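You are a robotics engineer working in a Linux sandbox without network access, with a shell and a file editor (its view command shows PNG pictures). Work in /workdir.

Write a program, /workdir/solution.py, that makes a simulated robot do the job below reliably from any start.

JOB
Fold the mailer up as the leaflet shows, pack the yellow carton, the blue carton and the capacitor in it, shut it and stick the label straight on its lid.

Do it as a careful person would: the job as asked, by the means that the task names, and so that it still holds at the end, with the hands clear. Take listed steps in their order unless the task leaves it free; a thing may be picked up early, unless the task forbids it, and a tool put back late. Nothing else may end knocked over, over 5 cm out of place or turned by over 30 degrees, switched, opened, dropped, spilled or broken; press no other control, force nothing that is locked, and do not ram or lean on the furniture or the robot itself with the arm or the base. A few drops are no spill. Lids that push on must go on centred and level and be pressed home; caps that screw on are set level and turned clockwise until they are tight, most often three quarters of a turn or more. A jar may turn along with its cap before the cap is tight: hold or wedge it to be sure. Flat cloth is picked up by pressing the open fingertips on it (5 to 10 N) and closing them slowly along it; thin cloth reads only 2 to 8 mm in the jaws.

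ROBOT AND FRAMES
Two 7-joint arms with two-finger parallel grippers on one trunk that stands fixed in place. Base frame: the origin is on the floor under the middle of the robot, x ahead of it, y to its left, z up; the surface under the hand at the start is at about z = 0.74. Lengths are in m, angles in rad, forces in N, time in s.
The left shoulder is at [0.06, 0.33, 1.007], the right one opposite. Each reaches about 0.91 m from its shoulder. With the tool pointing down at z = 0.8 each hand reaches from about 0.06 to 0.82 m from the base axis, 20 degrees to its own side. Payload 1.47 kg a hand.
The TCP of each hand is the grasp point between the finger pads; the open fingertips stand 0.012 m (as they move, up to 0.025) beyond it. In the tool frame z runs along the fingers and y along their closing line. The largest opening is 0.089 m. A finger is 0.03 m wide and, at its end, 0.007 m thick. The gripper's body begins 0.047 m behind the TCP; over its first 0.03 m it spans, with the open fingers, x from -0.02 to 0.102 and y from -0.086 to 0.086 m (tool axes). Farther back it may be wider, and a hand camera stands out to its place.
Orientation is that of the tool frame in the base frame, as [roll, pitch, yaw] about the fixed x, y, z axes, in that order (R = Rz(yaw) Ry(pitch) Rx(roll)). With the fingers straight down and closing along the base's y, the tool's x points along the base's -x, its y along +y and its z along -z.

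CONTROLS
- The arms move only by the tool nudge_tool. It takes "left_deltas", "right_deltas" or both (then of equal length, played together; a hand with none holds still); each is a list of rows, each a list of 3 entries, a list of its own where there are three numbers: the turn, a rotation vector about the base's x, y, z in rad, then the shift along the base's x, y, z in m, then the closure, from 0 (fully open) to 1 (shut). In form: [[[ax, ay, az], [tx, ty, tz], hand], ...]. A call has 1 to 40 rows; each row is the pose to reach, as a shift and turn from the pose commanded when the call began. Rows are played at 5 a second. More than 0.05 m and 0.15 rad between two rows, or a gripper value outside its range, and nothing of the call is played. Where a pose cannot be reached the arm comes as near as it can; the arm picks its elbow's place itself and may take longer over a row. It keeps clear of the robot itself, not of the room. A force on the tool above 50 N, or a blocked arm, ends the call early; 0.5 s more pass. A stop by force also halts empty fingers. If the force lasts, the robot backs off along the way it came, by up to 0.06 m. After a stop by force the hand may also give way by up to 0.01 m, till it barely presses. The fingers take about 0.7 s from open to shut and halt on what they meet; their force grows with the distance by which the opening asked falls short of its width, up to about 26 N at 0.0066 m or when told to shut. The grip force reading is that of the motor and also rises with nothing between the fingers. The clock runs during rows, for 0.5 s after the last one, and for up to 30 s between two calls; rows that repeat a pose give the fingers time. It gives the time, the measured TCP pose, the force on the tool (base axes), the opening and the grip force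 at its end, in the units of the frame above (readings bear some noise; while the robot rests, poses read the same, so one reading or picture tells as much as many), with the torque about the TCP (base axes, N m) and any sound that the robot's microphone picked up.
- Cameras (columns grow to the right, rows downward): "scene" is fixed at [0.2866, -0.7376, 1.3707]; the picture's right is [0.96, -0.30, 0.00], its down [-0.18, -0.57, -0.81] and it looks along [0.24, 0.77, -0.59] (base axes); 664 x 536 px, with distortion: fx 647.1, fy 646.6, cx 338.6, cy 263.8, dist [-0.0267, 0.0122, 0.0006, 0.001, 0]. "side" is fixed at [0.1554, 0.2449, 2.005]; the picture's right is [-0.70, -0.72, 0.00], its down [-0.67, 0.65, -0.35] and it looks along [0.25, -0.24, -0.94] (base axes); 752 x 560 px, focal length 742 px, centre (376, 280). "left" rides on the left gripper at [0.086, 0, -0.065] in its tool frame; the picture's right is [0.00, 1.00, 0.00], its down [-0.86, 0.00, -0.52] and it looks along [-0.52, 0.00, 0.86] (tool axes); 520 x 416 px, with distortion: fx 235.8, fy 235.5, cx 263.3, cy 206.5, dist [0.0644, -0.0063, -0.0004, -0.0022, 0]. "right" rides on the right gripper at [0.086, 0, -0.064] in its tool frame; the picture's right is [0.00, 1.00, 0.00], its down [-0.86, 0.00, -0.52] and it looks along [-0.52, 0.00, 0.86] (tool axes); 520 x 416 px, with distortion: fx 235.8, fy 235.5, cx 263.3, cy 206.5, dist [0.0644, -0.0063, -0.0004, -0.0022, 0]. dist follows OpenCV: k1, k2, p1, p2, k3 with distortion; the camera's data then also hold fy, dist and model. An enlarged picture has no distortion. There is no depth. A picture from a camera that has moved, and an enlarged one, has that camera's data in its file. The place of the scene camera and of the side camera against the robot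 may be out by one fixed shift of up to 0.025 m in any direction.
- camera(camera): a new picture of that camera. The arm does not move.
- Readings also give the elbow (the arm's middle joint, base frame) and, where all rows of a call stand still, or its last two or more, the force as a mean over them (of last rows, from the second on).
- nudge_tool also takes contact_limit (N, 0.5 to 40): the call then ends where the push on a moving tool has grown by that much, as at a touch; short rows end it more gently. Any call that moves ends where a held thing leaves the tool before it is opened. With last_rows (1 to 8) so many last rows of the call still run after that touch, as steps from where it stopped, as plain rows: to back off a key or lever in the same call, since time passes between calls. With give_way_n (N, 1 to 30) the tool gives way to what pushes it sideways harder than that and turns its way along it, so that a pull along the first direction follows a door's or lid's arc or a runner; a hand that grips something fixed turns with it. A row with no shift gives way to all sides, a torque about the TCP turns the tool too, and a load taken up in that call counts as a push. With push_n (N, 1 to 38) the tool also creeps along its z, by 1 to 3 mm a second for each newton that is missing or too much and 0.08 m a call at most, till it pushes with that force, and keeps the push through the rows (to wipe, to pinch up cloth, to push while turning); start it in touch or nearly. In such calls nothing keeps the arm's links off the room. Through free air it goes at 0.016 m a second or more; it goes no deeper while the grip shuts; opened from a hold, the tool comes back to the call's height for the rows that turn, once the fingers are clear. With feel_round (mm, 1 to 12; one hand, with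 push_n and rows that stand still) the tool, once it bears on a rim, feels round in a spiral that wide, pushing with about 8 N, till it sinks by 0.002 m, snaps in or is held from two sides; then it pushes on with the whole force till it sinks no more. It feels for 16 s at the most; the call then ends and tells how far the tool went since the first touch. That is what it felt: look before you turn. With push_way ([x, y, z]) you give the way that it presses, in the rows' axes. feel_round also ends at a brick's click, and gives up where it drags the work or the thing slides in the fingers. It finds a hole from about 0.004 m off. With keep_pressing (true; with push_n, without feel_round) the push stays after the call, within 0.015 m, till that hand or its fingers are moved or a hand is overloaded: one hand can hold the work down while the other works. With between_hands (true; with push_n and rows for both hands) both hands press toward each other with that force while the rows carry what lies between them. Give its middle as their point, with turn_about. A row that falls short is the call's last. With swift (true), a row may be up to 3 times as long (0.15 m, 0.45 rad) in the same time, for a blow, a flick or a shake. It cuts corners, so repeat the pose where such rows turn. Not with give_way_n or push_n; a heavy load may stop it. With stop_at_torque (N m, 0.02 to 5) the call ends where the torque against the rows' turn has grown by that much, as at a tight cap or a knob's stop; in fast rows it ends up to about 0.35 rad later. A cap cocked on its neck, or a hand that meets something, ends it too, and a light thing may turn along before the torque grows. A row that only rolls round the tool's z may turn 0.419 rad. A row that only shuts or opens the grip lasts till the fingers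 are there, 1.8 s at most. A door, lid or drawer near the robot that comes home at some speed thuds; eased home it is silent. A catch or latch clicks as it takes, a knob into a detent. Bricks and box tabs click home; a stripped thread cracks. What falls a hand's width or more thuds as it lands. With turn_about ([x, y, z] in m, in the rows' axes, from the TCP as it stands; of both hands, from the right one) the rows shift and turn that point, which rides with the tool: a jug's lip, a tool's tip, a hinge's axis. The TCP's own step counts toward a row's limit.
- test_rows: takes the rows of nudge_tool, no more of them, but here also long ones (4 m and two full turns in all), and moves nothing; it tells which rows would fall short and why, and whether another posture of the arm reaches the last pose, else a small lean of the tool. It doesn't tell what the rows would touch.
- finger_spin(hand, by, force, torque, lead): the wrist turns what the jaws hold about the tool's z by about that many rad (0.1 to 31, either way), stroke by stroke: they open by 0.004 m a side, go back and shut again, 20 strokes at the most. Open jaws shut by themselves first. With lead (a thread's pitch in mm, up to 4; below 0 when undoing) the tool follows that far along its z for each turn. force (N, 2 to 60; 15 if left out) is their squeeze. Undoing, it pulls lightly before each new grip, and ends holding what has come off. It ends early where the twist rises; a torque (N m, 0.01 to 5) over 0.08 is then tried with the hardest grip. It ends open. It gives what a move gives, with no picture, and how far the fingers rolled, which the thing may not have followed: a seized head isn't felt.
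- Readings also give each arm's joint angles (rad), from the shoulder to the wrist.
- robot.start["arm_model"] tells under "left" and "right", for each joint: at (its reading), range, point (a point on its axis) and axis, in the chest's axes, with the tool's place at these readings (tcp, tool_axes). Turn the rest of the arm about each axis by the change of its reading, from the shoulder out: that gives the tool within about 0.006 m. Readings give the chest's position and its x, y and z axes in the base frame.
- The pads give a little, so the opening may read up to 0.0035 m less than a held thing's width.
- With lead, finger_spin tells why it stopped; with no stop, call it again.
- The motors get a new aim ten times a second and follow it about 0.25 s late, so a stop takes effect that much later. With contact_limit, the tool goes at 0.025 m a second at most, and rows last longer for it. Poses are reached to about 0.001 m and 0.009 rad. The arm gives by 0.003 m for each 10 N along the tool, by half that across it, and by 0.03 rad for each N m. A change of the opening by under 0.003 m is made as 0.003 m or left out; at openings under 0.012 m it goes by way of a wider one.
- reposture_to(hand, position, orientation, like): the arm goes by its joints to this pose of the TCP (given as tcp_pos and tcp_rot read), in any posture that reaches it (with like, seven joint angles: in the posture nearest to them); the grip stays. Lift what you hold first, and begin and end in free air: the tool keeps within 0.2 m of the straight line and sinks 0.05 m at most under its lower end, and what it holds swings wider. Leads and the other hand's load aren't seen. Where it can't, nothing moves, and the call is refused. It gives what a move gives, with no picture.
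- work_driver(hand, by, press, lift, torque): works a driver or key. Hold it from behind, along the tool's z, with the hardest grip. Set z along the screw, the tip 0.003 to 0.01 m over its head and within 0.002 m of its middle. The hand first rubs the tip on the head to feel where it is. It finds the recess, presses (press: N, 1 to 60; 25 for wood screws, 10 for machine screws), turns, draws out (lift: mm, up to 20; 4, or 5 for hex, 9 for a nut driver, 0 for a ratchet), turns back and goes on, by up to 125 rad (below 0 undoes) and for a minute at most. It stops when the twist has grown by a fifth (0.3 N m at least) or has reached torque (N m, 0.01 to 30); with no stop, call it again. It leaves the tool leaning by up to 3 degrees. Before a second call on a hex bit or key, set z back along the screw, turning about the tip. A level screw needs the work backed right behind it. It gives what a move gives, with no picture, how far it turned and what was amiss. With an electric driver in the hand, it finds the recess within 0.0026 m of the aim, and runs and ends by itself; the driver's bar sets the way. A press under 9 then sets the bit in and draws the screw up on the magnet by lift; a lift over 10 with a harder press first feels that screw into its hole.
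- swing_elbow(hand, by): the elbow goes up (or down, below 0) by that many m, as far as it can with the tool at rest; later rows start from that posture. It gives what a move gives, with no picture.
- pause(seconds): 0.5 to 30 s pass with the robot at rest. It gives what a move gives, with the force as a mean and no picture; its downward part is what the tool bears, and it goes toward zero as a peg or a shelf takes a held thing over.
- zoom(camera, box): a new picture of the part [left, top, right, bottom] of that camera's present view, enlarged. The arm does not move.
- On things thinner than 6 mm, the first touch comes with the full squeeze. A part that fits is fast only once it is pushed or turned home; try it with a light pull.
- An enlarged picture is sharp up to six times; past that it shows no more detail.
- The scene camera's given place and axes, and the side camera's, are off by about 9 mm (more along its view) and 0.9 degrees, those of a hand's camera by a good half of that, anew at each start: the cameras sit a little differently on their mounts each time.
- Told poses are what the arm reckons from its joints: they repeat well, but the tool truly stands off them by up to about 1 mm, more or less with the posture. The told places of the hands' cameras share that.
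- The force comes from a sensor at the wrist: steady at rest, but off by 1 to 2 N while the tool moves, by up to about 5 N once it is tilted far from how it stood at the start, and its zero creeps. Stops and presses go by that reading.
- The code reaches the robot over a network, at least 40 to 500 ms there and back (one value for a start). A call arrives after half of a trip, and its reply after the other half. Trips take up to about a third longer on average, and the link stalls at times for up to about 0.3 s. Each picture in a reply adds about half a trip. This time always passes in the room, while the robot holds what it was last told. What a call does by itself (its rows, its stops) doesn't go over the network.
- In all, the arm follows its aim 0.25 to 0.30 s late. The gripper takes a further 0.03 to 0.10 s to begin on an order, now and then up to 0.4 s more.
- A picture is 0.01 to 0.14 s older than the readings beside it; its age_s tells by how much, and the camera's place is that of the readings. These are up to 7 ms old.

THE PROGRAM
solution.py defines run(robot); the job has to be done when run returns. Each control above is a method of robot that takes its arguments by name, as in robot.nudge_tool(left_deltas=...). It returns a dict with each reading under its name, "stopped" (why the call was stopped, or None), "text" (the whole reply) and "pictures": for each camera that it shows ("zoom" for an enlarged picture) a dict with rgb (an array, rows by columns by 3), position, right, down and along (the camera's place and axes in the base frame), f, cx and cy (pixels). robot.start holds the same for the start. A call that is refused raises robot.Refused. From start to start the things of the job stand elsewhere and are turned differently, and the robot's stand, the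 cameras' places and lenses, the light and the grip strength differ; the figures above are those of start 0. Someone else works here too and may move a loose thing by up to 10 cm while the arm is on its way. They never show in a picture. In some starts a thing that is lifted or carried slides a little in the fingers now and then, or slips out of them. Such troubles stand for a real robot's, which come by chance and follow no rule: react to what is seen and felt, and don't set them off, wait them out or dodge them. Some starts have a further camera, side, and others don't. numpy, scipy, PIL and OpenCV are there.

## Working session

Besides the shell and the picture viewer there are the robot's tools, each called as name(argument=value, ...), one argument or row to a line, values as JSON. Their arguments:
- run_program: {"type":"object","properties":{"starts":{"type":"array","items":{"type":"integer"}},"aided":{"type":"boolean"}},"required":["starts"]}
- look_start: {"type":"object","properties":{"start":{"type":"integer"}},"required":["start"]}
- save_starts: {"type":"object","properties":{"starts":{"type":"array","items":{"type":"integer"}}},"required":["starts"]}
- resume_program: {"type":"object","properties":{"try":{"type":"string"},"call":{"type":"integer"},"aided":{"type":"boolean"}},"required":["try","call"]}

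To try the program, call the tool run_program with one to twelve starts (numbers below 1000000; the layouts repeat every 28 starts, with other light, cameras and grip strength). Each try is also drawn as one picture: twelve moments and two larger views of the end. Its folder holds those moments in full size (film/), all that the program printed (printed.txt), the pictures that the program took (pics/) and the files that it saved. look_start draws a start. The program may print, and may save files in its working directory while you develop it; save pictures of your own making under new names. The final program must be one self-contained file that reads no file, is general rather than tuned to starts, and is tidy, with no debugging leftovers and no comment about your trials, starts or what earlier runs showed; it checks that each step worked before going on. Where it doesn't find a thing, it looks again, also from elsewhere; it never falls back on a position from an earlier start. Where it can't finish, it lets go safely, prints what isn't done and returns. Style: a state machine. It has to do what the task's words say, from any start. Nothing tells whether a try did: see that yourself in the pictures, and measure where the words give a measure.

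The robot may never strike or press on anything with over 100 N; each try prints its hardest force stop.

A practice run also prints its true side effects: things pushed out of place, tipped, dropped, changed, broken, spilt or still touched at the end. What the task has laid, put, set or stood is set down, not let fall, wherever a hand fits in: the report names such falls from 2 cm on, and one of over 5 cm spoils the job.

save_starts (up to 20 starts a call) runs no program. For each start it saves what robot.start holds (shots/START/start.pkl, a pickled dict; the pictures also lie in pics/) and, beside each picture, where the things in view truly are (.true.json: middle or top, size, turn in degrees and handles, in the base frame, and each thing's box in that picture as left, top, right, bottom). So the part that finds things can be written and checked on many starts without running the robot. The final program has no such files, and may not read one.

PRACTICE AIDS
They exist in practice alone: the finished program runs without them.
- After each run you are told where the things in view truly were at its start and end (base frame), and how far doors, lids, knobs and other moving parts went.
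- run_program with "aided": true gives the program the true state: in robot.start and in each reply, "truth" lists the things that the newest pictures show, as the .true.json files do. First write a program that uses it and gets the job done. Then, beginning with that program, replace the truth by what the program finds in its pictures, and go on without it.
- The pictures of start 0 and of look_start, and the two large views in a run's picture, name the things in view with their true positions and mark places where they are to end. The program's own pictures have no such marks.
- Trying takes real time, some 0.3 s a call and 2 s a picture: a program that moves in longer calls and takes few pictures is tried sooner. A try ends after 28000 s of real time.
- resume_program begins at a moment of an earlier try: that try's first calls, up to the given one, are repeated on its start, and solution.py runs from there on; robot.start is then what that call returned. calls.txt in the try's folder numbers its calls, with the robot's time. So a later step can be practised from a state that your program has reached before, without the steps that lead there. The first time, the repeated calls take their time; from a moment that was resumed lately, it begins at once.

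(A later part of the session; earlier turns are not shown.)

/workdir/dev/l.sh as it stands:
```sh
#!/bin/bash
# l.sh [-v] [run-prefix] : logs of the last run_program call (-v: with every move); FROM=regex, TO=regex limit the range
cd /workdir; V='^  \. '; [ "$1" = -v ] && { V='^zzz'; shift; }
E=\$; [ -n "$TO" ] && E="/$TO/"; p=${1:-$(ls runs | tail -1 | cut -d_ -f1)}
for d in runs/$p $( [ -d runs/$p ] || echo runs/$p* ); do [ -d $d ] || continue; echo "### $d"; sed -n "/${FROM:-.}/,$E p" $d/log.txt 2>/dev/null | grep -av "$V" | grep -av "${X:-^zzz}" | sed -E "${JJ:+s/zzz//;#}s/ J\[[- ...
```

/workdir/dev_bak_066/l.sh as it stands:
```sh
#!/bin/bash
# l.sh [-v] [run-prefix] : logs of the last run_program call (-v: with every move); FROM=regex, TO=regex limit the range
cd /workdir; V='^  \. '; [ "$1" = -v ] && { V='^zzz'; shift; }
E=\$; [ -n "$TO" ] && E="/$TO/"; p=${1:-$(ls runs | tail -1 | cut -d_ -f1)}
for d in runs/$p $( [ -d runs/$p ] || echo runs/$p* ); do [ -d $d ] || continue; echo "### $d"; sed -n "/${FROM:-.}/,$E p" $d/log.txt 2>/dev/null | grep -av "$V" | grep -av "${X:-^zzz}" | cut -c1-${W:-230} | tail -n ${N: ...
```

run_program(
  starts=[1,2,3,9,12,13,21],
  aided=true,
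)

```text
start 1: the program ran to its end; ended at 878 s after 335 calls; force stops 2, the hardest at 50 N; side effects: sp label is still touched; picture: runs/067_start1/film.png
truly, at the start (base frame, m): mailer middle [0.518, 0.069, 0.741], turned -98.0 degrees; yellow carton middle [0.786, 0.303, 0.749], turned 27.0 degrees; mailer inside top [0.522, 0.068, 0.743], turned -98.0 degrees; blue carton middle [0.709, 0.259, 0.748], turned 84.0 degrees; capacitor middle [0.509, 0.395, 0.749], turned 121.0 degrees; label middle [0.694, -0.235, 0.816], turned -69.0 degrees; mailer right front ear middle [0.425, -0.025, 0.741], turned to -0.0 degrees (shut 90.0, open 0.0); mailer right outer wall middle [0.503, -0.046, 0.741], turned to -0.0 degrees (shut 90.0, open 0.0); mailer right wall top middle [0.498, -0.078, 0.741], turned to -0.0 degrees (shut 90.0, open 0.0); mailer front wall middle [0.438, 0.079, 0.741], turned to -0.0 degrees (shut 90.0, open 0.0); mailer right inner wall middle [0.494, -0.11, 0.741], turned to -0.0 degrees (shut 90.0, open 0.0); mailer left front ear middle [0.454, 0.183, 0.741], turned to -0.0 degrees (shut 90.0, open 0.0); mailer left wall top middle [0.538, 0.216, 0.741], turned to -0.0 degrees (shut 90.0, open 0.0); mailer left inner wall middle [0.543, 0.247, 0.741], turned to -0.0 degrees (shut 90.0, open 0.0); mailer left outer wall middle [0.534, 0.183, 0.741], turned to -0.0 degrees (shut 90.0, open 0.0); mailer right back ear middle [0.583, -0.046, 0.741], turned to 0.0 degrees (shut 90.0, open 0.0)
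truly, at the end (base frame, m): mailer middle [0.514, 0.005, 0.741], turned -91.0 degrees; yellow carton middle [0.511, 0.052, 0.752], turned -2.0 degrees; mailer inside top [0.518, 0.005, 0.743], turned -91.0 degrees; blue carton middle [0.509, -0.04, 0.751], turned -1.0 degrees; capacitor middle [0.512, 0.006, 0.752], turned -1.0 degrees; label middle [0.545, -0.055, 0.882], turned -87.0 degrees; mailer right wall top middle [0.513, -0.078, 0.801], turned to 88.1 degrees (shut 90.0, open 0.0); mailer lid middle [0.515, 0.005, 0.798], turned to 91.4 degrees (shut 90.0, open 0.0); mailer right lid wing middle [0.514, -0.068, 0.777], turned to 94.7 degrees (shut 90.0, open 0.0); mailer right inner wall middle [0.513, -0.074, 0.772], turned to 91.2 degrees (shut 90.0, open 0.0); mailer right outer wall middle [0.512, -0.081, 0.771], turned to 89.5 degrees (shut 90.0, open 0.0); mailer right front ear middle [0.483, -0.077, 0.77], turned to 89.4 degrees (shut 90.0, open 0.0); mailer right back ear middle [0.541, -0.078, 0.769], turned to 89.5 degrees (shut 90.0, open 0.0); mailer tuck flap middle [0.466, 0.006, 0.77], turned to 88.2 degrees (shut 90.0, open 0.0); mailer front wall middle [0.462, 0.006, 0.771], turned to 89.1 degrees (shut 90.0, open 0.0); mailer back wall middle [0.565, 0.004, 0.771], turned to 91.3 degrees (shut 90.0, open 0.0)
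truly, parts that move: mailer right front ear turns from 90 (shut) to 0 (open) degrees: -0 at the start, -3.9 to 149 on the way, 89.4 at the end; mailer right outer wall turns from 90 (shut) to 0 (open) degrees: -0 at the start, -0 to 90.4 on the way, 89.5 at the end; mailer right wall top turns from 90 (shut) to 0 (open) degrees: -0 at the start, -0.9 to 98.5 on the way, 88.1 at the end; mailer front wall turns from 90 (shut) to 0 (open) degrees: -0 at the start, -0 to 137.6 on the way, 89.1 at the end; mailer right inner wall turns from 90 (shut) to 0 (open) degrees: -0 at the start, -0 to 109.7 on the way, 91.2 at the end; mailer left front ear turns from 90 (shut) to 0 (open) degrees: -0 at the start, -3.9 to 150.8 on the way, 89.4 at the end; mailer left wall top turns from 90 (shut) to 0 (open) degrees: -0 at the start, -0.2 to 98.2 on the way, 88.8 at the end; mailer left inner wall turns from 90 (shut) to 0 (open) degrees: -0 at the start, -0 to 108.8 on the way, 90.5 at the end
lid: stopped in row 29 (left hand): the force on the tool passed its limit at 50 N (the readings are from afte
lid: stopped in row 29 (left hand): the force on the tool passed its limit at 50 N (the readings are from afte
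stick: right hand out of reach, approached as far as the arm can: row 12 (row 12: joint 1, 6 at its end (1 is

start 2: the program ran to its end; ended at 210 s after 90 calls; force stops 2, the hardest at 50 N; side effects: sp box is still touched; picture: runs/067_start2/film.png
truly, at the start (base frame, m): mailer middle [0.584, 0.092, 0.741], turned -121.0 degrees; yellow carton middle [0.698, 0.347, 0.749], turned 140.0 degrees; mailer inside top [0.588, 0.09, 0.743], turned -121.0 degrees; blue carton middle [0.511, 0.433, 0.748], turned 23.0 degrees; capacitor middle [0.46, 0.242, 0.749], turned -125.0 degrees; label middle [0.618, -0.23, 0.816], turned -117.0 degrees; mailer right inner wall middle [0.491, -0.062, 0.741], turned to -0.0 degrees (shut 90.0, open 0.0); mailer right wall top middle [0.508, -0.035, 0.741], turned to -0.0 degrees (shut 90.0, open 0.0); mailer right outer wall middle [0.525, -0.007, 0.741], turned to -0.0 degrees (shut 90.0, open 0.0); mailer right front ear middle [0.462, 0.043, 0.741], turned to -0.0 degrees (shut 90.0, open 0.0); mailer right back ear middle [0.598, -0.039, 0.741], turned to 0.0 degrees (shut 90.0, open 0.0); mailer front wall middle [0.515, 0.134, 0.741], turned to 0.0 degrees (shut 90.0, open 0.0); mailer right lid wing middle [0.672, -0.073, 0.741], turned to 0.0 degrees (shut 90.0, open 0.0); mailer back wall middle [0.654, 0.05, 0.741], turned to -0.0 degrees (shut 90.0, open 0.0); label feeder middle [0.661, -0.252, 0.777], turned -117.0 degrees; mailer left front ear middle [0.57, 0.223, 0.741], turned to -0.0 degrees (shut 90.0, open 0.0)
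truly, at the end (base frame, m): mailer middle [0.484, 0.072, 0.741], turned -92.0 degrees; yellow carton middle [0.698, 0.347, 0.749], turned 140.0 degrees; mailer inside top [0.488, 0.072, 0.743], turned -92.0 degrees; blue carton middle [0.511, 0.433, 0.748], turned 23.0 degrees; capacitor middle [0.563, 0.336, 0.749], turned -125.0 degrees; label middle [0.618, -0.23, 0.816], turned -117.0 degrees; mailer right outer wall middle [0.481, -0.044, 0.742], turned to 0.3 degrees (shut 90.0, open 0.0); mailer left lid wing middle [0.645, 0.163, 0.767], turned to 0.1 degrees (shut 90.0, open 0.0); mailer front wall middle [0.407, 0.074, 0.755], turned to 27.5 degrees (shut 90.0, open 0.0); mailer right front ear middle [0.405, -0.031, 0.755], turned to 1.2 degrees (shut 90.0, open 0.0); mailer back wall middle [0.564, 0.069, 0.748], turned to 13.4 degrees (shut 90.0, open 0.0); mailer right back ear middle [0.56, -0.035, 0.748], turned to 1.2 degrees (shut 90.0, open 0.0); mailer right wall top middle [0.48, -0.077, 0.742], turned to -0.1 degrees (shut 90.0, open 0.0); mailer right inner wall middle [0.479, -0.108, 0.742], turned to 0.1 degrees (shut 90.0, open 0.0); mailer tuck flap middle [0.715, 0.065, 0.784], turned to -0.0 degrees (shut 90.0, open 0.0); mailer lid middle [0.642, 0.067, 0.767], turned to -0.3 degrees (shut 90.0, open 0.0)
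truly, parts that move: mailer right inner wall turns from 90 (shut) to 0 (open) degrees: -0 at the start, -0 to 0.1 on the way, 0.1 at the end; mailer right wall top turns from 90 (shut) to 0 (open) degrees: -0 at the start, -0.1 to -0 on the way, -0.1 at the end; mailer right outer wall turns from 90 (shut) to 0 (open) degrees: -0 at the start, -0 to 3.3 on the way, 0.3 at the end; mailer right front ear turns from 90 (shut) to 0 (open) degrees: -0 at the start, -0 to 1.3 on the way, 1.2 at the end; mailer right back ear turns from 90 (shut) to 0 (open) degrees: 0 at the start, 0 to 2 on the way, 1.2 at the end; mailer front wall turns from 90 (shut) to 0 (open) degrees: 0 at the start, 0 to 27.8 on the way, 27.5 at the end; mailer right lid wing turns from 90 (shut) to 0 (open) degrees: 0 at the start, 0 to 0.3 on the way, 0.3 at the end; mailer back wall turns from 90 (shut) to 0 (open) degrees: -0 at the start, -0 to 14.4 on the way, 13.4 at the end
crease: the finger has no hold on the front edge
lid: stopped in row 30 (left hand): the force on the tool passed its limit at 50 N (the readings are from afte
lid: stopped in row 30 (left hand): the force on the tool passed its limit at 50 N (the readings are from afte

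start 3: the program ran to its end; ended at 1145 s after 456 calls; force stops 0; side effects: none; picture: runs/067_start3/film.png
truly, at the start (base frame, m): mailer middle [0.497, -0.109, 0.741], turned -58.0 degrees; yellow carton middle [0.469, 0.265, 0.749], turned -79.0 degrees; mailer inside top [0.501, -0.107, 0.743], turned -58.0 degrees; blue carton middle [0.56, 0.166, 0.748], turned -120.0 degrees; capacitor middle [0.736, 0.115, 0.749], turned 129.0 degrees; label middle [0.612, -0.357, 0.816], turned -109.0 degrees; mailer front wall middle [0.429, -0.151, 0.741], turned to 0.0 degrees (shut 90.0, open 0.0); mailer right front ear middle [0.485, -0.24, 0.741], turned to -0.0 degrees (shut 90.0, open 0.0); mailer right outer wall middle [0.558, -0.207, 0.741], turned to -0.0 degrees (shut 90.0, open 0.0); mailer left front ear middle [0.374, -0.061, 0.741], turned to -0.0 degrees (shut 90.0, open 0.0); mailer right wall top middle [0.575, -0.235, 0.741], turned to -0.0 degrees (shut 90.0, open 0.0); mailer left inner wall middle [0.402, 0.045, 0.741], turned to -0.0 degrees (shut 90.0, open 0.0); mailer left outer wall middle [0.437, -0.01, 0.741], turned to -0.0 degrees (shut 90.0, open 0.0); mailer right inner wall middle [0.592, -0.262, 0.741], turned to -0.0 degrees (shut 90.0, open 0.0); mailer back wall middle [0.566, -0.066, 0.741], turned to -0.0 degrees (shut 90.0, open 0.0); mailer left wall top middle [0.419, 0.017, 0.741], turned to -0.0 degrees (shut 90.0, open 0.0)
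truly, at the end (base frame, m): mailer middle [0.533, -0.029, 0.741], turned -85.0 degrees; yellow carton middle [0.525, 0.017, 0.752], turned -177.0 degrees; mailer inside top [0.537, -0.029, 0.743], turned -85.0 degrees; blue carton middle [0.534, -0.073, 0.751], turned 7.0 degrees; capacitor middle [0.529, -0.027, 0.752], turned -176.0 degrees; label middle [0.533, -0.049, 0.8], turned -84.0 degrees; mailer right wall top middle [0.54, -0.111, 0.801], turned to 83.1 degrees (shut 90.0, open 0.0); mailer left wall top middle [0.526, 0.054, 0.801], turned to 84.7 degrees (shut 90.0, open 0.0); mailer right front ear middle [0.511, -0.114, 0.77], turned to 89.4 degrees (shut 90.0, open 0.0); mailer left front ear middle [0.497, 0.051, 0.77], turned to 89.4 degrees (shut 90.0, open 0.0); mailer left outer wall middle [0.526, 0.057, 0.771], turned to 89.5 degrees (shut 90.0, open 0.0); mailer right outer wall middle [0.541, -0.115, 0.771], turned to 89.6 degrees (shut 90.0, open 0.0); mailer right lid wing middle [0.541, -0.101, 0.777], turned to 94.6 degrees (shut 90.0, open 0.0); mailer right inner wall middle [0.54, -0.108, 0.773], turned to 96.1 degrees (shut 90.0, open 0.0); mailer left inner wall middle [0.526, 0.05, 0.772], turned to 94.6 degrees (shut 90.0, open 0.0); mailer left lid wing middle [0.528, 0.043, 0.777], turned to 96.0 degrees (shut 90.0, open 0.0)
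truly, parts that move: mailer front wall turns from 90 (shut) to 0 (open) degrees: 0 at the start, 0 to 139.1 on the way, 89.3 at the end; mailer right front ear turns from 90 (shut) to 0 (open) degrees: -0 at the start, -6.1 to 147 on the way, 89.4 at the end; mailer right outer wall turns from 90 (shut) to 0 (open) degrees: -0 at the start, -0 to 90.5 on the way, 89.6 at the end; mailer left front ear turns from 90 (shut) to 0 (open) degrees: -0 at the start, -6.1 to 145.5 on the way, 89.4 at the end; mailer right wall top turns from 90 (shut) to 0 (open) degrees: -0 at the start, -0.9 to 98.6 on the way, 83.1 at the end; mailer left inner wall turns from 90 (shut) to 0 (open) degrees: -0 at the start, -0 to 109 on the way, 94.6 at the end; mailer left outer wall turns from 90 (shut) to 0 (open) degrees: -0 at the start, -0 to 90.5 on the way, 89.5 at the end; mailer right inner wall turns from 90 (shut) to 0 (open) degrees: -0 at the start, -0 to 110 on the way, 96.1 at the end
shut: the lid has jammed
The mailer is folded, packed, shut and labelled.

start 9: the program ran to its end; ended at 391 s after 174 calls; force stops 0; side effects: none; picture: runs/067_start9/film.png
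truly, at the start (base frame, m): mailer middle [0.7, -0.052, 0.741], turned 112.0 degrees; yellow carton middle [0.7, 0.235, 0.749], turned -172.0 degrees; mailer inside top [0.696, -0.053, 0.743], turned 112.0 degrees; blue carton middle [0.57, 0.194, 0.748], turned -151.0 degrees; capacitor middle [0.757, 0.304, 0.749], turned -167.0 degrees; label middle [0.605, -0.385, 0.816], turned -58.0 degrees; mailer tuck flap middle [0.48, -0.139, 0.741], turned to -0.0 degrees (shut 90.0, open 0.0); mailer lid middle [0.551, -0.111, 0.741], turned to -0.0 degrees (shut 90.0, open 0.0); mailer left lid wing middle [0.586, -0.2, 0.741], turned to 0.0 degrees (shut 90.0, open 0.0); mailer right lid wing middle [0.515, -0.022, 0.741], turned to 0.0 degrees (shut 90.0, open 0.0); mailer back wall middle [0.624, -0.082, 0.741], turned to -0.0 degrees (shut 90.0, open 0.0); mailer left back ear middle [0.665, -0.179, 0.741], turned to 0.0 degrees (shut 90.0, open 0.0); mailer right back ear middle [0.587, 0.016, 0.741], turned to 0.0 degrees (shut 90.0, open 0.0); label feeder middle [0.647, -0.359, 0.777], turned -58.0 degrees; mailer left outer wall middle [0.742, -0.159, 0.741], turned to -0.0 degrees (shut 90.0, open 0.0); mailer right outer wall middle [0.657, 0.055, 0.741], turned to -0.0 degrees (shut 90.0, open 0.0)
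truly, at the end (base frame, m): mailer middle [0.695, 0.127, 0.742], turned -141.0 degrees; yellow carton middle [0.662, 0.325, 0.749], turned -172.0 degrees; mailer inside top [0.698, 0.124, 0.743], turned -141.0 degrees; blue carton middle [0.631, 0.381, 0.748], turned -151.0 degrees; capacitor middle [0.757, 0.304, 0.749], turned -167.0 degrees; label middle [0.605, -0.385, 0.816], turned -58.0 degrees; mailer left front ear middle [0.726, 0.255, 0.742], turned to 0.1 degrees (shut 90.0, open 0.0); mailer left wall top middle [0.81, 0.221, 0.742], turned to -0.1 degrees (shut 90.0, open 0.0); mailer left inner wall middle [0.835, 0.241, 0.742], turned to 0.1 degrees (shut 90.0, open 0.0); mailer left outer wall middle [0.785, 0.2, 0.742], turned to -0.0 degrees (shut 90.0, open 0.0); mailer front wall middle [0.644, 0.189, 0.742], turned to -0.2 degrees (shut 90.0, open 0.0); mailer left back ear middle [0.827, 0.131, 0.742], turned to 0.4 degrees (shut 90.0, open 0.0); mailer back wall middle [0.746, 0.064, 0.742], turned to 0.1 degrees (shut 90.0, open 0.0); mailer right front ear middle [0.564, 0.122, 0.742], turned to 0.1 degrees (shut 90.0, open 0.0); mailer left lid wing middle [0.871, 0.063, 0.742], turned to 0.3 degrees (shut 90.0, open 0.0); folded blue t-shirt middle [0.72, 0.583, 0.769], turned -89.0 degrees
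truly, parts that move: mailer tuck flap turns from 90 (shut) to 0 (open) degrees: -0 at the start, -0 to 0.4 on the way, 0.4 at the end; mailer lid turns from 90 (shut) to 0 (open) degrees: -0 at the start, -0 to -0 on the way, -0 at the end; mailer left lid wing turns from 90 (shut) to 0 (open) degrees: 0 at the start, 0 to 0.3 on the way, 0.3 at the end; mailer right lid wing turns from 90 (shut) to 0 (open) degrees: 0 at the start, 0 to 0.4 on the way, -0 at the end; mailer back wall turns from 90 (shut) to 0 (open) degrees: -0 at the start, -0 to 0.1 on the way, 0.1 at the end; mailer left back ear turns from 90 (shut) to 0 (open) degrees: 0 at the start, 0 to 0.4 on the way, 0.4 at the end; mailer right back ear turns from 90 (shut) to 0 (open) degrees: 0 at the start, 0 to 0.2 on the way, 0.2 at the end; mailer left outer wall turns from 90 (shut) to 0 (open) degrees: -0 at the start, -0 to -0 on the way, -0 at the end
align: the capacitor is not where it is expected
align: the capacitor is not where it is expected
align: the capacitor is not where it is expected

start 12: the program ran to its end; ended at 746 s after 297 calls; force stops 1, the hardest at 50 N; side effects: none; picture: runs/067_start12/film.png
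truly, at the start (base frame, m): mailer middle [0.529, 0.02, 0.741], turned -135.0 degrees; yellow carton middle [0.654, 0.363, 0.749], turned 77.0 degrees; mailer inside top [0.532, 0.017, 0.743], turned -135.0 degrees; blue carton middle [0.495, 0.373, 0.748], turned 137.0 degrees; capacitor middle [0.399, 0.206, 0.749], turned 136.0 degrees; label middle [0.384, -0.256, 0.816], turned -81.0 degrees; label feeder middle [0.432, -0.249, 0.777], turned -81.0 degrees; mailer right wall top middle [0.424, -0.085, 0.741], turned to -0.0 degrees (shut 90.0, open 0.0); mailer right inner wall middle [0.402, -0.108, 0.741], turned to -0.0 degrees (shut 90.0, open 0.0); mailer right outer wall middle [0.448, -0.062, 0.741], turned to -0.0 degrees (shut 90.0, open 0.0); mailer right back ear middle [0.511, -0.111, 0.741], turned to 0.0 degrees (shut 90.0, open 0.0); mailer right front ear middle [0.399, 0.001, 0.741], turned to -0.0 degrees (shut 90.0, open 0.0); mailer right lid wing middle [0.575, -0.162, 0.741], turned to 0.0 degrees (shut 90.0, open 0.0); mailer back wall middle [0.587, -0.037, 0.741], turned to -0.0 degrees (shut 90.0, open 0.0); mailer front wall middle [0.472, 0.077, 0.741], turned to 0.0 degrees (shut 90.0, open 0.0); mailer lid middle [0.643, -0.093, 0.741], turned to -0.0 degrees (shut 90.0, open 0.0)
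truly, at the end (base frame, m): mailer middle [0.53, 0.202, 0.741], turned -80.0 degrees; yellow carton middle [0.513, 0.258, 0.752], turned -171.0 degrees; mailer inside top [0.534, 0.202, 0.743], turned -80.0 degrees; blue carton middle [0.566, 0.406, 0.748], turned 137.0 degrees; capacitor middle [0.381, 0.459, 0.749], turned 136.0 degrees; label middle [0.384, -0.256, 0.816], turned -81.0 degrees; mailer tuck flap middle [0.582, 0.211, 0.926], turned to -0.1 degrees (shut 90.0, open 0.0); mailer left lid wing middle [0.564, 0.305, 0.851], turned to 1.0 degrees (shut 90.0, open 0.0); mailer lid middle [0.582, 0.211, 0.85], turned to 0.1 degrees (shut 90.0, open 0.0); mailer left wall top middle [0.515, 0.283, 0.8], turned to 93.6 degrees (shut 90.0, open 0.0); mailer right lid wing middle [0.599, 0.117, 0.851], turned to 1.1 degrees (shut 90.0, open 0.0); mailer left inner wall middle [0.516, 0.279, 0.771], turned to 85.7 degrees (shut 90.0, open 0.0); mailer left front ear middle [0.486, 0.278, 0.77], turned to 89.4 degrees (shut 90.0, open 0.0); mailer left outer wall middle [0.514, 0.286, 0.771], turned to 89.5 degrees (shut 90.0, open 0.0); mailer left back ear middle [0.544, 0.288, 0.77], turned to 89.4 degrees (shut 90.0, open 0.0); mailer front wall middle [0.479, 0.192, 0.771], turned to 89.2 degrees (shut 90.0, open 0.0)
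truly, parts that move: mailer right wall top turns from 90 (shut) to 0 (open) degrees: -0 at the start, -0.9 to 98.2 on the way, 89.4 at the end; mailer right inner wall turns from 90 (shut) to 0 (open) degrees: -0 at the start, -0 to 109.6 on the way, 89.9 at the end; mailer right outer wall turns from 90 (shut) to 0 (open) degrees: -0 at the start, -0.1 to 90.4 on the way, 89.5 at the end; mailer right back ear turns from 90 (shut) to 0 (open) degrees: 0 at the start, -23.8 to 139.6 on the way, 89.4 at the end; mailer right front ear turns from 90 (shut) to 0 (open) degrees: -0 at the start, -6.4 to 149.3 on the way, 89.4 at the end; mailer right lid wing turns from 90 (shut) to 0 (open) degrees: 0 at the start, 0 to 1.4 on the way, 1.1 at the end; mailer back wall turns from 90 (shut) to 0 (open) degrees: -0 at the start, -0 to 146.5 on the way, 89.3 at the end; mailer front wall turns from 90 (shut) to 0 (open) degrees: 0 at the start, -0.3 to 139.2 on the way, 89.2 at the end
align: stopped in row 26 (left hand): the force on the tool passed its limit at 50 N (the readings are from af
crease: the walls have not stayed up
yellow: the yellow carton is not in the mailer

start 13: the program ran to its end; ended at 208 s after 86 calls; force stops 0; side effects: sp box front is still touched; sp box back is still touched; picture: runs/067_start13/film.png
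truly, at the start (base frame, m): mailer middle [0.497, 0.145, 0.741], turned -76.0 degrees; yellow carton middle [0.607, 0.401, 0.749], turned 176.0 degrees; mailer inside top [0.501, 0.146, 0.743], turned -76.0 degrees; blue carton middle [0.417, 0.441, 0.748], turned -98.0 degrees; capacitor middle [0.38, 0.275, 0.749], turned -134.0 degrees; label middle [0.577, -0.13, 0.816], turned -114.0 degrees; mailer left inner wall middle [0.453, 0.32, 0.741], turned to -0.0 degrees (shut 90.0, open 0.0); mailer left wall top middle [0.46, 0.289, 0.741], turned to -0.0 degrees (shut 90.0, open 0.0); mailer left outer wall middle [0.469, 0.257, 0.741], turned to -0.0 degrees (shut 90.0, open 0.0); mailer right front ear middle [0.446, 0.024, 0.741], turned to -0.0 degrees (shut 90.0, open 0.0); mailer left back ear middle [0.548, 0.267, 0.741], turned to 0.0 degrees (shut 90.0, open 0.0); mailer left front ear middle [0.394, 0.227, 0.741], turned to -0.0 degrees (shut 90.0, open 0.0); mailer right wall top middle [0.534, 0.002, 0.741], turned to -0.0 degrees (shut 90.0, open 0.0); folded blue t-shirt middle [0.57, 0.733, 0.769], turned -89.0 degrees; mailer right inner wall middle [0.542, -0.029, 0.741], turned to -0.0 degrees (shut 90.0, open 0.0); mailer right outer wall middle [0.526, 0.034, 0.741], turned to -0.0 degrees (shut 90.0, open 0.0)
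truly, at the end (base frame, m): mailer middle [0.411, 0.066, 0.743], turned -91.0 degrees; yellow carton middle [0.607, 0.401, 0.749], turned 176.0 degrees; mailer inside top [0.415, 0.066, 0.745], turned -91.0 degrees; blue carton middle [0.417, 0.441, 0.748], turned -98.0 degrees; capacitor middle [0.499, 0.416, 0.749], turned -134.0 degrees; label middle [0.577, -0.13, 0.816], turned -114.0 degrees; mailer front wall middle [0.33, 0.068, 0.747], turned to 1.5 degrees (shut 90.0, open 0.0); mailer back wall middle [0.492, 0.065, 0.741], turned to 2.0 degrees (shut 90.0, open 0.0); mailer left front ear middle [0.333, 0.173, 0.747], turned to 0.1 degrees (shut 90.0, open 0.0); mailer right back ear middle [0.489, -0.04, 0.742], turned to 0.3 degrees (shut 90.0, open 0.0); mailer lid middle [0.571, 0.063, 0.742], turned to 0.1 degrees (shut 90.0, open 0.0); mailer right lid wing middle [0.57, -0.033, 0.742], turned to 0.2 degrees (shut 90.0, open 0.0); mailer left outer wall middle [0.413, 0.182, 0.743], turned to 0.4 degrees (shut 90.0, open 0.0); mailer right outer wall middle [0.409, -0.049, 0.743], turned to 0.4 degrees (shut 90.0, open 0.0); mailer right front ear middle [0.33, -0.037, 0.747], turned to 0.0 degrees (shut 90.0, open 0.0); mailer left wall top middle [0.414, 0.215, 0.744], turned to -0.1 degrees (shut 90.0, open 0.0)
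truly, parts that move: mailer left inner wall turns from 90 (shut) to 0 (open) degrees: -0 at the start, -0 to 0.2 on the way, 0.1 at the end; mailer left wall top turns from 90 (shut) to 0 (open) degrees: -0 at the start, -0.2 to -0 on the way, -0.1 at the end; mailer left outer wall turns from 90 (shut) to 0 (open) degrees: -0 at the start, -0 to 0.6 on the way, 0.4 at the end; mailer right front ear turns from 90 (shut) to 0 (open) degrees: -0 at the start, -0.1 to -0 on the way, 0 at the end; mailer left back ear turns from 90 (shut) to 0 (open) degrees: 0 at the start, 0 to 0.2 on the way, 0.2 at the end; mailer left front ear turns from 90 (shut) to 0 (open) degrees: -0 at the start, -0 to 0.1 on the way, 0.1 at the end; mailer right wall top turns from 90 (shut) to 0 (open) degrees: -0 at the start, -0.3 to -0 on the way, -0.1 at the end; mailer right inner wall turns from 90 (shut) to 0 (open) degrees: -0 at the start, -0 to 0.3 on the way, 0.1 at the end
crease: the finger has no hold on the front edge
crease: the finger has no hold on the front edge
crease: the finger has no hold on the front edge

start 21: the program ran to its end; ended at 183 s after 93 calls; force stops 2, the hardest at 50 N; side effects: sp box right inner is still touched; sp box left inner is still touched; picture: runs/067_start21/film.png
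truly, at the start (base frame, m): mailer middle [0.327, -0.028, 0.741], turned -97.0 degrees; yellow carton middle [0.532, 0.162, 0.749], turned 111.0 degrees; mailer inside top [0.331, -0.028, 0.743], turned -97.0 degrees; blue carton middle [0.348, 0.287, 0.748], turned 112.0 degrees; capacitor middle [0.461, 0.201, 0.749], turned 40.0 degrees; label middle [0.395, -0.363, 0.816], turned -118.0 degrees; mailer right lid wing middle [0.476, -0.141, 0.741], turned to 0.0 degrees (shut 90.0, open 0.0); mailer right back ear middle [0.395, -0.141, 0.741], turned to 0.0 degrees (shut 90.0, open 0.0); mailer lid middle [0.487, -0.046, 0.741], turned to -0.0 degrees (shut 90.0, open 0.0); mailer back wall middle [0.408, -0.037, 0.741], turned to -0.0 degrees (shut 90.0, open 0.0); mailer right outer wall middle [0.314, -0.142, 0.741], turned to -0.0 degrees (shut 90.0, open 0.0); mailer right wall top middle [0.311, -0.175, 0.741], turned to -0.0 degrees (shut 90.0, open 0.0); mailer right inner wall middle [0.307, -0.207, 0.741], turned to -0.0 degrees (shut 90.0, open 0.0); mailer tuck flap middle [0.562, -0.054, 0.741], turned to -0.0 degrees (shut 90.0, open 0.0); mailer left inner wall middle [0.348, 0.151, 0.741], turned to -0.0 degrees (shut 90.0, open 0.0); mailer left lid wing middle [0.498, 0.049, 0.741], turned to 0.0 degrees (shut 90.0, open 0.0)
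truly, at the end (base frame, m): mailer middle [0.347, 0.053, 0.742], turned -85.0 degrees; yellow carton middle [0.504, 0.281, 0.749], turned 111.0 degrees; mailer inside top [0.351, 0.054, 0.743], turned -85.0 degrees; blue carton middle [0.4, 0.364, 0.748], turned 101.0 degrees; capacitor middle [0.422, 0.267, 0.749], turned 41.0 degrees; label middle [0.395, -0.363, 0.816], turned -118.0 degrees; mailer right inner wall middle [0.363, -0.126, 0.741], turned to 0.6 degrees (shut 90.0, open 0.0); mailer left inner wall middle [0.33, 0.233, 0.741], turned to 0.1 degrees (shut 90.0, open 0.0); mailer right wall top middle [0.36, -0.094, 0.742], turned to -0.7 degrees (shut 90.0, open 0.0); mailer left wall top middle [0.333, 0.201, 0.742], turned to -0.1 degrees (shut 90.0, open 0.0); mailer right outer wall middle [0.357, -0.062, 0.742], turned to 0.1 degrees (shut 90.0, open 0.0); mailer left outer wall middle [0.336, 0.168, 0.742], turned to 0.0 degrees (shut 90.0, open 0.0); mailer left back ear middle [0.416, 0.165, 0.742], turned to 0.1 degrees (shut 90.0, open 0.0); mailer right front ear middle [0.277, -0.058, 0.742], turned to 0.0 degrees (shut 90.0, open 0.0); mailer right back ear middle [0.435, -0.044, 0.742], turned to 0.0 degrees (shut 90.0, open 0.0); mailer left front ear middle [0.258, 0.15, 0.742], turned to 0.0 degrees (shut 90.0, open 0.0)
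truly, parts that move: mailer right lid wing turns from 90 (shut) to 0 (open) degrees: 0 at the start, 0 to 0 on the way, 0 at the end; mailer right back ear turns from 90 (shut) to 0 (open) degrees: 0 at the start, 0 to 0 on the way, 0 at the end; mailer lid turns from 90 (shut) to 0 (open) degrees: -0 at the start, -0 to -0 on the way, 0 at the end; mailer back wall turns from 90 (shut) to 0 (open) degrees: -0 at the start, -0 to -0 on the way, 0 at the end; mailer right outer wall turns from 90 (shut) to 0 (open) degrees: -0 at the start, -0 to 0.1 on the way, 0.1 at the end; mailer right wall top turns from 90 (shut) to 0 (open) degrees: -0 at the start, -0.7 to 0.1 on the way, -0.7 at the end; mailer right inner wall turns from 90 (shut) to 0 (open) degrees: -0 at the start, -0 to 0.6 on the way, 0.6 at the end; mailer tuck flap turns from 90 (shut) to 0 (open) degrees: -0 at the start, -0 to -0 on the way, -0 at the end
align: the blue carton is not between the fingers
align: stopped in row 10 (right hand): the force on the tool passed its limit at 50 N (the readings are from a
align: stopped in row 10 (right hand): the force on the tool passed its limit at 50 N (the readings are from a
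```

```bash
cd /workdir; JJ=1 FROM='== crease' TO='== back' W=330 dev/l.sh -v 067_start2
```

```text
### runs/067_start2
== crease call 45 t91 real82 J [-28,-30,32,137,37,59,79] [-39,-25,59,126,43,57,87]
  . 46 t97 pin l [-224.8,-97.5,260.1] [0.2,0.1,0] g0.0 J[-34,-36,31,134,18,78,81] r [18.2,85.1,7.7] [0.1,-0.4,-0.1] g0.0 J[-3,47,38,103,-3,25,25] | 
  . 47 t100 bear r [17.6,85.7,3.7] [0.1,-0.8,25.8] g0.0 J[-3,48,39,104,-3,23,24] | 
  . 48 t104 lift_by_friction l [-30.3,-119,8.3] [0.1,-0,0] g88.8 J[-88,-22,127,141,34,27,100] r [17.7,85.7,3.7] [-0.1,-0.9,26.2] g0.0 J[-3,48,38,104,-3,23,24] | 
  . 49 t106 lift_by_friction l [-31,-109.9,-4.5] [-0.9,-9.5,3.9] g90.0 J[-94,-24,132,139,37,26,97] r [17.7,85.7,3.7] [0.1,-0.7,26.1] g0.0 J[-3,48,38,104,-3,23,24] | 
  . 50 t108 lift_by_friction l [-31,-109.8,-4.5] [-0.9,-9.6,3.9] g90.0 J[-94,-24,132,139,37,26,97] r [17.7,85.8,3.7] [0.1,-0.6,26.1] g0.0 J[-3,48,38,104,-3,23,24] | 
  * 51 t110 lift_by_friction l [-31.2,-110,1.9] [0.2,-0.6,-0.5] g88.8 J[-93,-24,130,139,36,27,98] r [17.7,85.9,3.7] [0.2,-0.7,26.5] g0.0 J[-3,48,38,104,-3,23,24] | stopped in row 5 (left hand): the held thing left the tool
  . 52 t113 bear r [18.3,85,4] [-7.9,8.5,25.6] g0.0 J[-4,47,39,106,-3,21,23] | 
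!! crease: the finger has no hold on the front edge
  . 53 t114 back_out l [-31.2,-112.5,45.8] [0,0,-0.3] g88.8 J[-80,-16,116,140,24,32,107] r [18.8,84.5,3.9] [-7,7.6,26] g0.0 J[-4,47,39,106,-3,21,23] | 
  . 54 t116 rise l [-31.1,-112.6,239.8] [0.1,-0.1,-0.2] g88.8 J[-32,-25,57,125,21,67,106] r [19.5,84.1,3.9] [-5.9,6.3,26.6] g0.0 J[-4,47,39,106,-3,21,23] | M [-0.2,-2.2,-0.4] 
  . 55 t119 rest l [-224,-96.8,259.8] [-0,-0.1,-0.2] g0.0 J[-32,-35,30,135,17,77,80] r [19.6,84,3.9] [-5.5,5.7,26.9] g0.0 J[-4,47,39,106,-3,21,23] | M [-0.2,-2.2,-0.4] 
  . 56 t121 ease r [20.2,82.7,4.2] [-1,1.5,8.9] g0.0 J[-3,47,38,105,-3,23,24] | M [0.8,-3.2,-0.4] 
  . 57 t122 back_out r [43.8,78.5,36.4] [-0.2,-0.3,-0.5] g0.0 J[-8,41,41,108,-1,27,23] | M [1.8,-4.2,-0.4] 
  . 58 t124 rise r [44.3,78.6,233.4] [-0.1,-0.5,-0.1] g0.0 J[-16,24,51,98,7,52,26] | M [1.8,-4.2,-0.4] 
  . 59 t127 rest r [238.1,-80.5,252.7] [-0.1,0.1,0.1] g0.0 J[-26,-26,43,126,18,75,9] | M [1.8,-4.2,-0.4] 
== crease call 59 t127 real114 J [-32,-35,30,134,17,77,80] [-26,-26,43,126,18,75,9]
  . 60 t130 view_from l [-132.5,-15.6,250.3] [0.2,-0.1,0.2] g0.0 J[-27,-27,32,136,36,58,80] r [138.9,-9.4,243.7] [-0.2,-0.2,-0.1] g0.0 J[-44,-28,63,126,47,58,83] | M [1.8,-4.2,-0.4] 
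  look 62 lr sup 0.99 err [1.2,0.2,0] F=1/1 B=0/-0 moved [3,-4,-0.3]
  . 63 t135 pin l [-226.4,-93.8,259.5] [0.2,-0,-0.3] g0.0 J[-31,-35,29,134,17,78,82] r [20.4,82.4,4.5] [2.1,-2.2,7.6] g0.0 J[-6,48,41,105,-7,25,28] | 
  . 64 t139 bear r [20,82.5,3.5] [-0.3,0.5,25.6] g0.0 J[-7,48,41,106,-7,22,27] | M [-2.2,0.8,-0] 
  . 65 t142 lift_by_friction l [-29.3,-117.2,7.9] [0,0,0] g88.8 J[-90,-21,128,141,33,26,101] r [20,82.5,3.5] [-0.5,0.3,25.5] g0.0 J[-7,48,41,106,-7,22,27] | M [-2.2,0.8,-0] 
  . 66 t145 lift_by_friction l [-29.5,-108.5,-5.5] [-0.8,-10.1,4.7] g90.0 J[-94,-24,132,139,37,26,97] r [20,82.5,3.5] [-0.5,0.7,25.4] g0.0 J[-7,48,41,106,-7,22,27] | M [-2.2,0.8,-0] 
  . 67 t146 lift_by_friction l [-29.6,-108.5,-5.5] [-0.9,-9,4.3] g90.0 J[-94,-24,132,139,37,26,97] r [20.1,82.6,3.5] [-0.5,0.7,25.4] g0.0 J[-7,48,41,106,-7,22,27] | M [-2.2,0.8,-0] 
  . 68 t148 lift_by_friction l [-29.9,-108.1,0.7] [-0.3,-4.9,-0.5] g88.8 J[-92,-23,130,139,36,27,98] r [20.1,82.6,3.5] [-0.4,0.6,25.6] g0.0 J[-7,48,41,106,-7,22,27] | B=2 M [-2.2,0.8,-0] 
  . 69 t154 lift_by_friction l [-29.8,-91.1,7.9] [0.8,-0.4,-0.4] g88.8 J[-60,-42,116,161,12,-22,148] r [19.9,83,3.5] [-0.8,1,25.4] g0.0 J[-7,48,41,106,-7,22,27] | B=14 Rout=3 Lout=3 M [-2.2,2.8,-0] 
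  . 70 t156 ease r [19.9,83.1,4.7] [0.9,-0,6] g0.0 J[-6,48,41,105,-7,24,27] | M [-2.2,2.8,-0] 
  . 71 t160 start_creases r [41.3,-5.7,9.8] [0.4,-1.2,7.4] g0.0 J[23,26,16,124,10,19,117] | F=11 Rbe=2 Lout=0 M [-3.3,3.7,-1] 
  . 72 t163 bear r [40.9,-5.4,6.8] [-1.7,-0,25.5] g0.0 J[23,26,16,125,10,16,117] | F=18 Rout=1 M [-3.4,4.7,-2] 
  . 73 t166 start_creases l [-29.6,-107.6,107] [0.8,-0.2,-0.4] g88.8 J[-22,-39,78,165,18,-0,133] r [40.9,-5.3,6.8] [-1.6,0.4,25.2] g0.0 J[23,26,16,125,10,16,117] | F=28 M [-3.4,4.7,-2] 
  . 74 t170 view_from l [-132.1,-16.7,250.7] [-0,-0.4,0.2] g0.0 J[-2,-24,11,137,24,53,89] r [41,-5.3,6.8] [-1.9,0.1,25.5] g0.0 J[23,26,16,125,10,16,117] | M [-3.4,4.7,-2] 
  look 75 l sup 0.97 err [1.2,0.8,0.3] F=30/28 B=14/14 moved [-2,5.5,-1.8]
== lid call 75 t170 real163 J [-2,-24,11,137,24,53,89] [23,26,16,125,10,16,117]
  * 76 t177 raise_lid l [-105.4,229.4,21.2] [-0.6,-1.7,3.6] g0.0 J[11,58,-20,73,69,70,-129] r [44.1,-10.1,7.3] [0.4,-0.4,1.5] g0.0 J[23,26,16,125,10,17,117] | stopped in row 30 (left hand): the force on the tool passed its limit at 50 N (the readings are from after the stop)
!! lid: stopped in row 30 (left hand): the force on the tool passed its limit at 50 N (the readings are from after the stop); the commanded pose is now the measured one
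  . 77 t178 back_out l [-138.1,226.1,52] [0,-0.6,0.4] g0.0 J[9,55,-21,74,67,73,-129] | 
  . 78 t180 rise l [-138,226.3,239.9] [-0.1,-0.6,0.2] g0.0 J[8,41,-24,67,61,86,-114] | 
  . 79 t183 rest l [-222.6,-107.3,259.7] [0,-0.5,0] g0.0 J[27,-32,-17,135,-9,75,-77] | 
  . 80 t184 back_out r [55.9,-13.5,49.6] [-0.2,-0.5,0.1] g0.0 J[21,18,17,127,12,22,116] | 
  . 81 t186 rise r [56.1,-13.4,239.5] [0,-0.2,-0.1] g0.0 J[20,1,16,115,12,52,119] | 
  . 82 t189 rest r [236.5,-69,258.9] [-0.1,-0.1,0] g0.0 J[14,-18,10,126,3,72,112] | 
== lid call 82 t189 real185 J [27,-31,-17,135,-9,76,-77] [14,-18,10,126,3,72,112]
  . 83 t192 view_from l [-131.5,-21.3,249.7] [0.4,-0.2,-0.1] g0.0 J[-5,-23,14,137,26,53,88] r [138.3,0,250.5] [-0.1,-0.1,-0.2] g0.0 J[17,-11,9,127,18,47,103] | 
  look 85 lr sup 0.71 err [0.6,-0.7,-0] F=38/28 B=0/14 moved [-0.7,0.5,-0.3]
  . 86 t197 pin l [-221,-108.7,259.7] [0,-0.2,-0.2] g0.0 J[-11,-31,14,135,7,75,92] r [41,-4.7,7.6] [-0.2,-0.3,0.2] g0.0 J[23,27,16,123,6,19,123] | 
  . 87 t201 bear r [41.1,-4.4,6.5] [0.5,-2.9,26] g0.0 J[23,27,16,124,6,17,123] | 
  . 88 t203 view_from l [-131.3,-22.8,250.1] [0.1,-0.2,0] g0.0 J[-5,-23,13,137,26,53,88] r [41,-4.3,6.5] [0.6,-3.2,26.5] g0.0 J[23,27,16,124,6,17,123] | 
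  look 89 l sup 0.97 err [0.8,0.7,0.2] B=14/13 moved [0.2,-0.6,0.3]
  * 90 t210 raise_lid l [-107.8,228.6,21.4] [-0.8,-1.8,3.3] g0.0 J[10,58,-18,72,68,70,-129] r [41.6,-4.2,7.3] [0.9,-1.1,2.7] g0.0 J[23,27,16,124,6,17,123] | stopped in row 30 (left hand): the force on the tool passed its limit at 50 N (the readings are from after the stop)
!! lid: stopped in row 30 (left hand): the force on the tool passed its limit at 50 N (the readings are from after the stop); the commanded pose is now the measured one
== end call 90 t210 real211
16:30:28
```

```bash
cd /workdir && JJ=1 FROM='== crease' TO='== back' W=330 dev/l.sh -v 067_start13; JJ=1 FROM='== lid' TO='== back' W=330 dev/l.sh -v 067_start3
```

```text
### runs/067_start13
== crease call 45 t101 real81 J [-13,-39,19,146,34,62,80] [-14,-34,41,138,40,55,96]
  . 46 t107 pin l [-227.9,-84.2,260.2] [-0.2,-0.1,0] g0.0 J[-19,-44,19,142,13,81,82] r [17.5,85.8,7.7] [-0.2,-0.1,0.1] g0.0 J[10,34,27,117,27,19,7] | 
  . 47 t111 bear r [17.7,85.4,3.1] [-0.6,-1.7,25.4] g0.0 J[8,35,29,118,28,17,4] | 
  . 48 t114 lift_by_friction l [-30.1,-119.1,7.8] [-0.1,-0.3,0.1] g88.8 J[-73,-11,117,153,20,20,117] r [17.7,85.4,3.1] [-0.4,-1.9,25.9] g0.0 J[9,35,29,118,28,16,4] | 
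  . 49 t117 lift_by_friction l [-30,-109.3,-5.4] [0.8,-6.8,2.1] g90.3 J[-83,-15,127,151,30,19,109] r [17.7,85.5,3.1] [-0.6,-1.6,25.8] g0.0 J[8,35,29,118,28,16,4] | 
  . 50 t119 lift_by_friction l [-30.1,-109.2,-5.5] [0.3,-8.5,4.2] g90.3 J[-83,-15,127,151,30,19,108] r [17.7,85.6,3.1] [-0.7,-1.5,25.7] g0.0 J[8,35,29,118,28,16,4] | 
  * 51 t121 lift_by_friction l [-31,-108.8,1.6] [-0,-0.8,-0.1] g88.8 J[-79,-14,123,151,26,21,111] r [17.8,86,3.1] [-0.7,-1.3,25.8] g0.0 J[9,35,29,118,28,16,4] | B=2 stopped in row 5 (left hand): the held thing left the tool
  . 52 t124 bear r [18.2,85.7,3.6] [-8.7,7.1,25.6] g0.0 J[7,35,31,119,29,15,3] | 
!! crease: the finger has no hold on the front edge
  . 53 t126 back_out l [-30.8,-111.3,46.1] [-0.2,-0.2,0.1] g88.8 J[-33,-7,74,152,9,28,123] r [19.1,85,3.3] [-6.7,5.6,25.9] g0.0 J[7,35,31,119,29,15,3] | B=0 
  . 54 t128 rise l [-31.1,-111.4,240.1] [-0.2,-0.3,0.2] g88.8 J[-13,-34,44,135,23,69,109] r [19.2,84.9,3.4] [-5.9,5.4,26.6] g0.0 J[7,35,31,119,29,15,3] | 
  . 55 t131 rest l [-228.1,-83.8,259.6] [-0.1,-0.2,0.3] g0.0 J[-17,-44,17,142,12,80,83] r [19.3,84.7,3.4] [-5.8,5.4,26.3] g0.0 J[7,35,31,119,29,15,3] | 
  . 56 t133 ease r [20.9,82.8,4.1] [-0.3,2.8,7] g0.0 J[9,34,29,118,28,17,5] | M [2.6,-1.9,-0.3] 
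  . 57 t134 back_out r [44.4,78.8,38.2] [0.2,-0,-0.1] g0.0 J[6,27,30,122,29,22,5] | M [3.6,-2.9,-0.3] 
  . 58 t137 rise r [44.5,79,235.3] [0.2,0.2,0] g0.0 J[3,6,29,112,27,50,16] | M [3.6,-2.9,-0.3] 
  . 59 t139 rest r [234.2,-89.1,254.7] [0.2,-0.1,-0.4] g0.0 J[1,-35,24,137,14,77,18] | M [3.6,-2.9,-0.3] 
== crease call 59 t139 real119 J [-17,-43,17,142,12,80,84] [1,-35,24,137,14,77,18]
  . 60 t142 view_from l [-135.7,-11.5,250.3] [-0.4,0,0.3] g0.0 J[-10,-37,17,145,31,60,81] r [137.2,-15.6,245.4] [-0,-0.2,-0.1] g0.0 J[-18,-35,44,138,44,56,93] | M [3.6,-2.9,-0.3] 
  look 62 lr sup 0.98 err [-0.5,-0.3,-0.1] F=1/1 B=0/0 moved [3.1,-3.2,-0.4]
  . 63 t149 pin l [-230,-81.7,260.4] [-0.3,0.2,0] g0.0 J[-17,-43,17,142,12,80,84] r [19.4,82.5,4.3] [0.7,-0.6,5.1] g0.0 J[8,34,30,118,25,18,8] | 
  . 64 t152 bear r [19.1,82.6,3.2] [-1,-0.9,25.8] g0.0 J[6,35,32,119,26,16,6] | 
  . 65 t156 lift_by_friction l [-29.4,-118.3,8.6] [-0.2,0.1,0.2] g88.8 J[-27,11,63,152,-33,23,155] r [19.2,82.6,3.2] [0.2,-1,26.2] g0.0 J[6,35,31,119,26,16,6] | 
  . 66 t159 lift_by_friction l [-30.2,-108.5,-5.1] [0.1,-7.2,2.6] g90.0 J[-20,16,53,150,-41,22,160] r [19.2,82.7,3.2] [-0.2,-0.7,25.8] g0.0 J[6,35,31,119,26,16,6] | 
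  . 67 t161 lift_by_friction l [-30.4,-108.4,-5.1] [0.2,-7,2.3] g90.0 J[-20,16,53,150,-41,22,160] r [19.2,82.8,3.2] [-0.3,-0.6,25.7] g0.0 J[6,35,31,119,26,16,6] | 
  * 68 t163 lift_by_friction l [-30.5,-108.5,1.4] [-0.5,-0.7,-0.2] g88.8 J[-23,14,57,150,-37,23,157] r [19.3,83,3.2] [-0.2,-0.6,25.8] g0.0 J[6,35,31,119,26,16,6] | B=2 stopped in row 5 (left hand): the held thing left the tool
  . 69 t166 bear r [20.6,82.3,3.5] [-8.3,7,25.9] g0.0 J[5,35,33,120,27,14,5] | 
!! crease: the finger has no hold on the front edge
  . 70 t168 back_out l [-30.2,-110.8,46.4] [-0.6,-0,0.2] g88.8 J[-15,-4,55,152,2,27,129] r [21.1,81.6,3.4] [-7.1,6.1,26.6] g0.0 J[5,35,33,120,27,15,5] | B=0 
  . 71 t170 rise l [-30.3,-111.2,240.1] [-0.3,0.1,0] g88.8 J[-5,-30,38,135,18,67,113] r [21.3,81.3,3.4] [-6.6,5.9,27] g0.0 J[5,35,33,120,27,15,5] | 
  . 72 t173 rest l [-230.5,-82.6,260.1] [-0.4,-0.4,-0.3] g0.0 J[-10,-42,12,142,8,80,87] r [21.4,81.2,3.4] [-5.4,4.8,28.4] g0.0 J[5,35,33,120,27,15,5] | 
  . 73 t175 ease r [23.5,79.1,4.3] [-0.6,1.5,6.8] g0.0 J[7,34,31,120,26,17,7] | M [2.6,-2.7,-0.9] 
  . 74 t176 back_out r [45.7,75.7,39.5] [0.1,-0.2,-0.5] g0.0 J[3,27,32,123,27,23,6] | M [3.6,-3.6,-0.9] 
  . 75 t178 rise r [45.8,75.7,235.9] [0.2,-0.3,0.1] g0.0 J[-1,5,32,113,27,52,16] | M [3.6,-3.6,-0.9] 
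  . 76 t181 rest r [231.2,-84.4,256] [0.3,0,0.1] g0.0 J[-3,-36,27,136,16,77,16] | M [3.6,-3.6,-0.9] 
== crease call 76 t181 real162 J [-10,-42,12,142,8,80,87] [-3,-36,27,136,16,77,16]
  . 77 t184 view_from l [-136.1,-12.2,250.9] [0.1,0.3,0.3] g0.0 J[-3,-37,11,147,28,58,85] r [137.6,-14.5,246.3] [0.2,-0.3,-0.3] g0.0 J[-22,-39,46,138,47,59,91] | M [3.6,-3.6,-0.9] 
  look 79 lr sup 0.98 err [-0.4,0.6,0.3] F=1/1 B=0/-0 moved [3.1,-3,-0.5]
  . 80 t190 pin l [-232.7,-80.7,260.4] [-0.2,0.1,0.3] g0.0 J[-10,-42,12,142,8,80,87] r [18.7,82.4,4.5] [0.3,-0.4,3.3] g0.0 J[4,34,33,120,22,16,10] | 
  . 81 t194 bear r [18.8,82.6,3.3] [-1.6,-0.5,25.6] g0.0 J[3,35,35,121,23,14,8] | 
  . 82 t198 lift_by_friction l [-30.1,-118.7,7.8] [-0.2,-0,0.4] g88.8 J[-16,8,53,153,-25,21,149] r [18.9,82.6,3.3] [-1.3,-0.9,26.3] g0.0 J[3,35,35,121,23,14,8] | 
  . 83 t201 lift_by_friction l [-30.4,-109.1,-5.3] [0.2,-7.2,2.6] g90.0 J[-11,13,46,151,-34,20,155] r [18.9,82.8,3.3] [-1.7,-0.4,25.7] g0.0 J[3,35,35,121,23,14,8] | 
  . 84 t202 lift_by_friction l [-30.5,-109.1,-5.3] [-0.1,-7.3,2.6] g90.0 J[-11,13,46,151,-34,20,155] r [18.9,82.8,3.3] [-1.7,-0.3,25.7] g0.0 J[3,35,35,121,23,14,8] | 
  * 85 t204 lift_by_friction l [-30.5,-109.2,1.4] [-0.3,-0.4,0.1] g88.8 J[-13,11,48,151,-30,21,152] r [18.9,82.9,3.3] [-1.6,-0.3,25.8] g0.0 J[3,35,35,121,23,14,8] | stopped in row 5 (left hand): the held thing left the tool
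  . 86 t208 bear r [19.8,82,3.4] [-9,7.2,25.7] g0.0 J[1,35,36,122,24,12,7] | 
!! crease: the finger has no hold on the front edge
== end call 86 t208 real191
16:30:28
### runs/067_start3
== lid call 69 t142 real122 J [-40,-15,56,123,34,54,86] [22,23,6,128,28,19,92]
  . 70 t148 raise_lid l [-62.1,233.9,20.5] [-8.2,-1,15.6] g0.0 J[-3,72,29,55,23,49,-101] r [41.8,-6.3,6.4] [-1.7,1.3,25.4] g0.0 J[22,23,6,128,28,19,92] | 
  . 71 t154 raise_lid l [-145,211.1,160.7] [0.5,1.3,-0.3] g0.0 J[-16,52,32,68,23,60,-99] r [41.9,-6.3,6.4] [-1.6,0.7,26.2] g0.0 J[22,23,6,128,28,19,93] | B=36 
== back call 71 t154 real138 J [-16,52,32,68,23,60,-99] [22,23,6,128,28,19,93]
16:30:28
```

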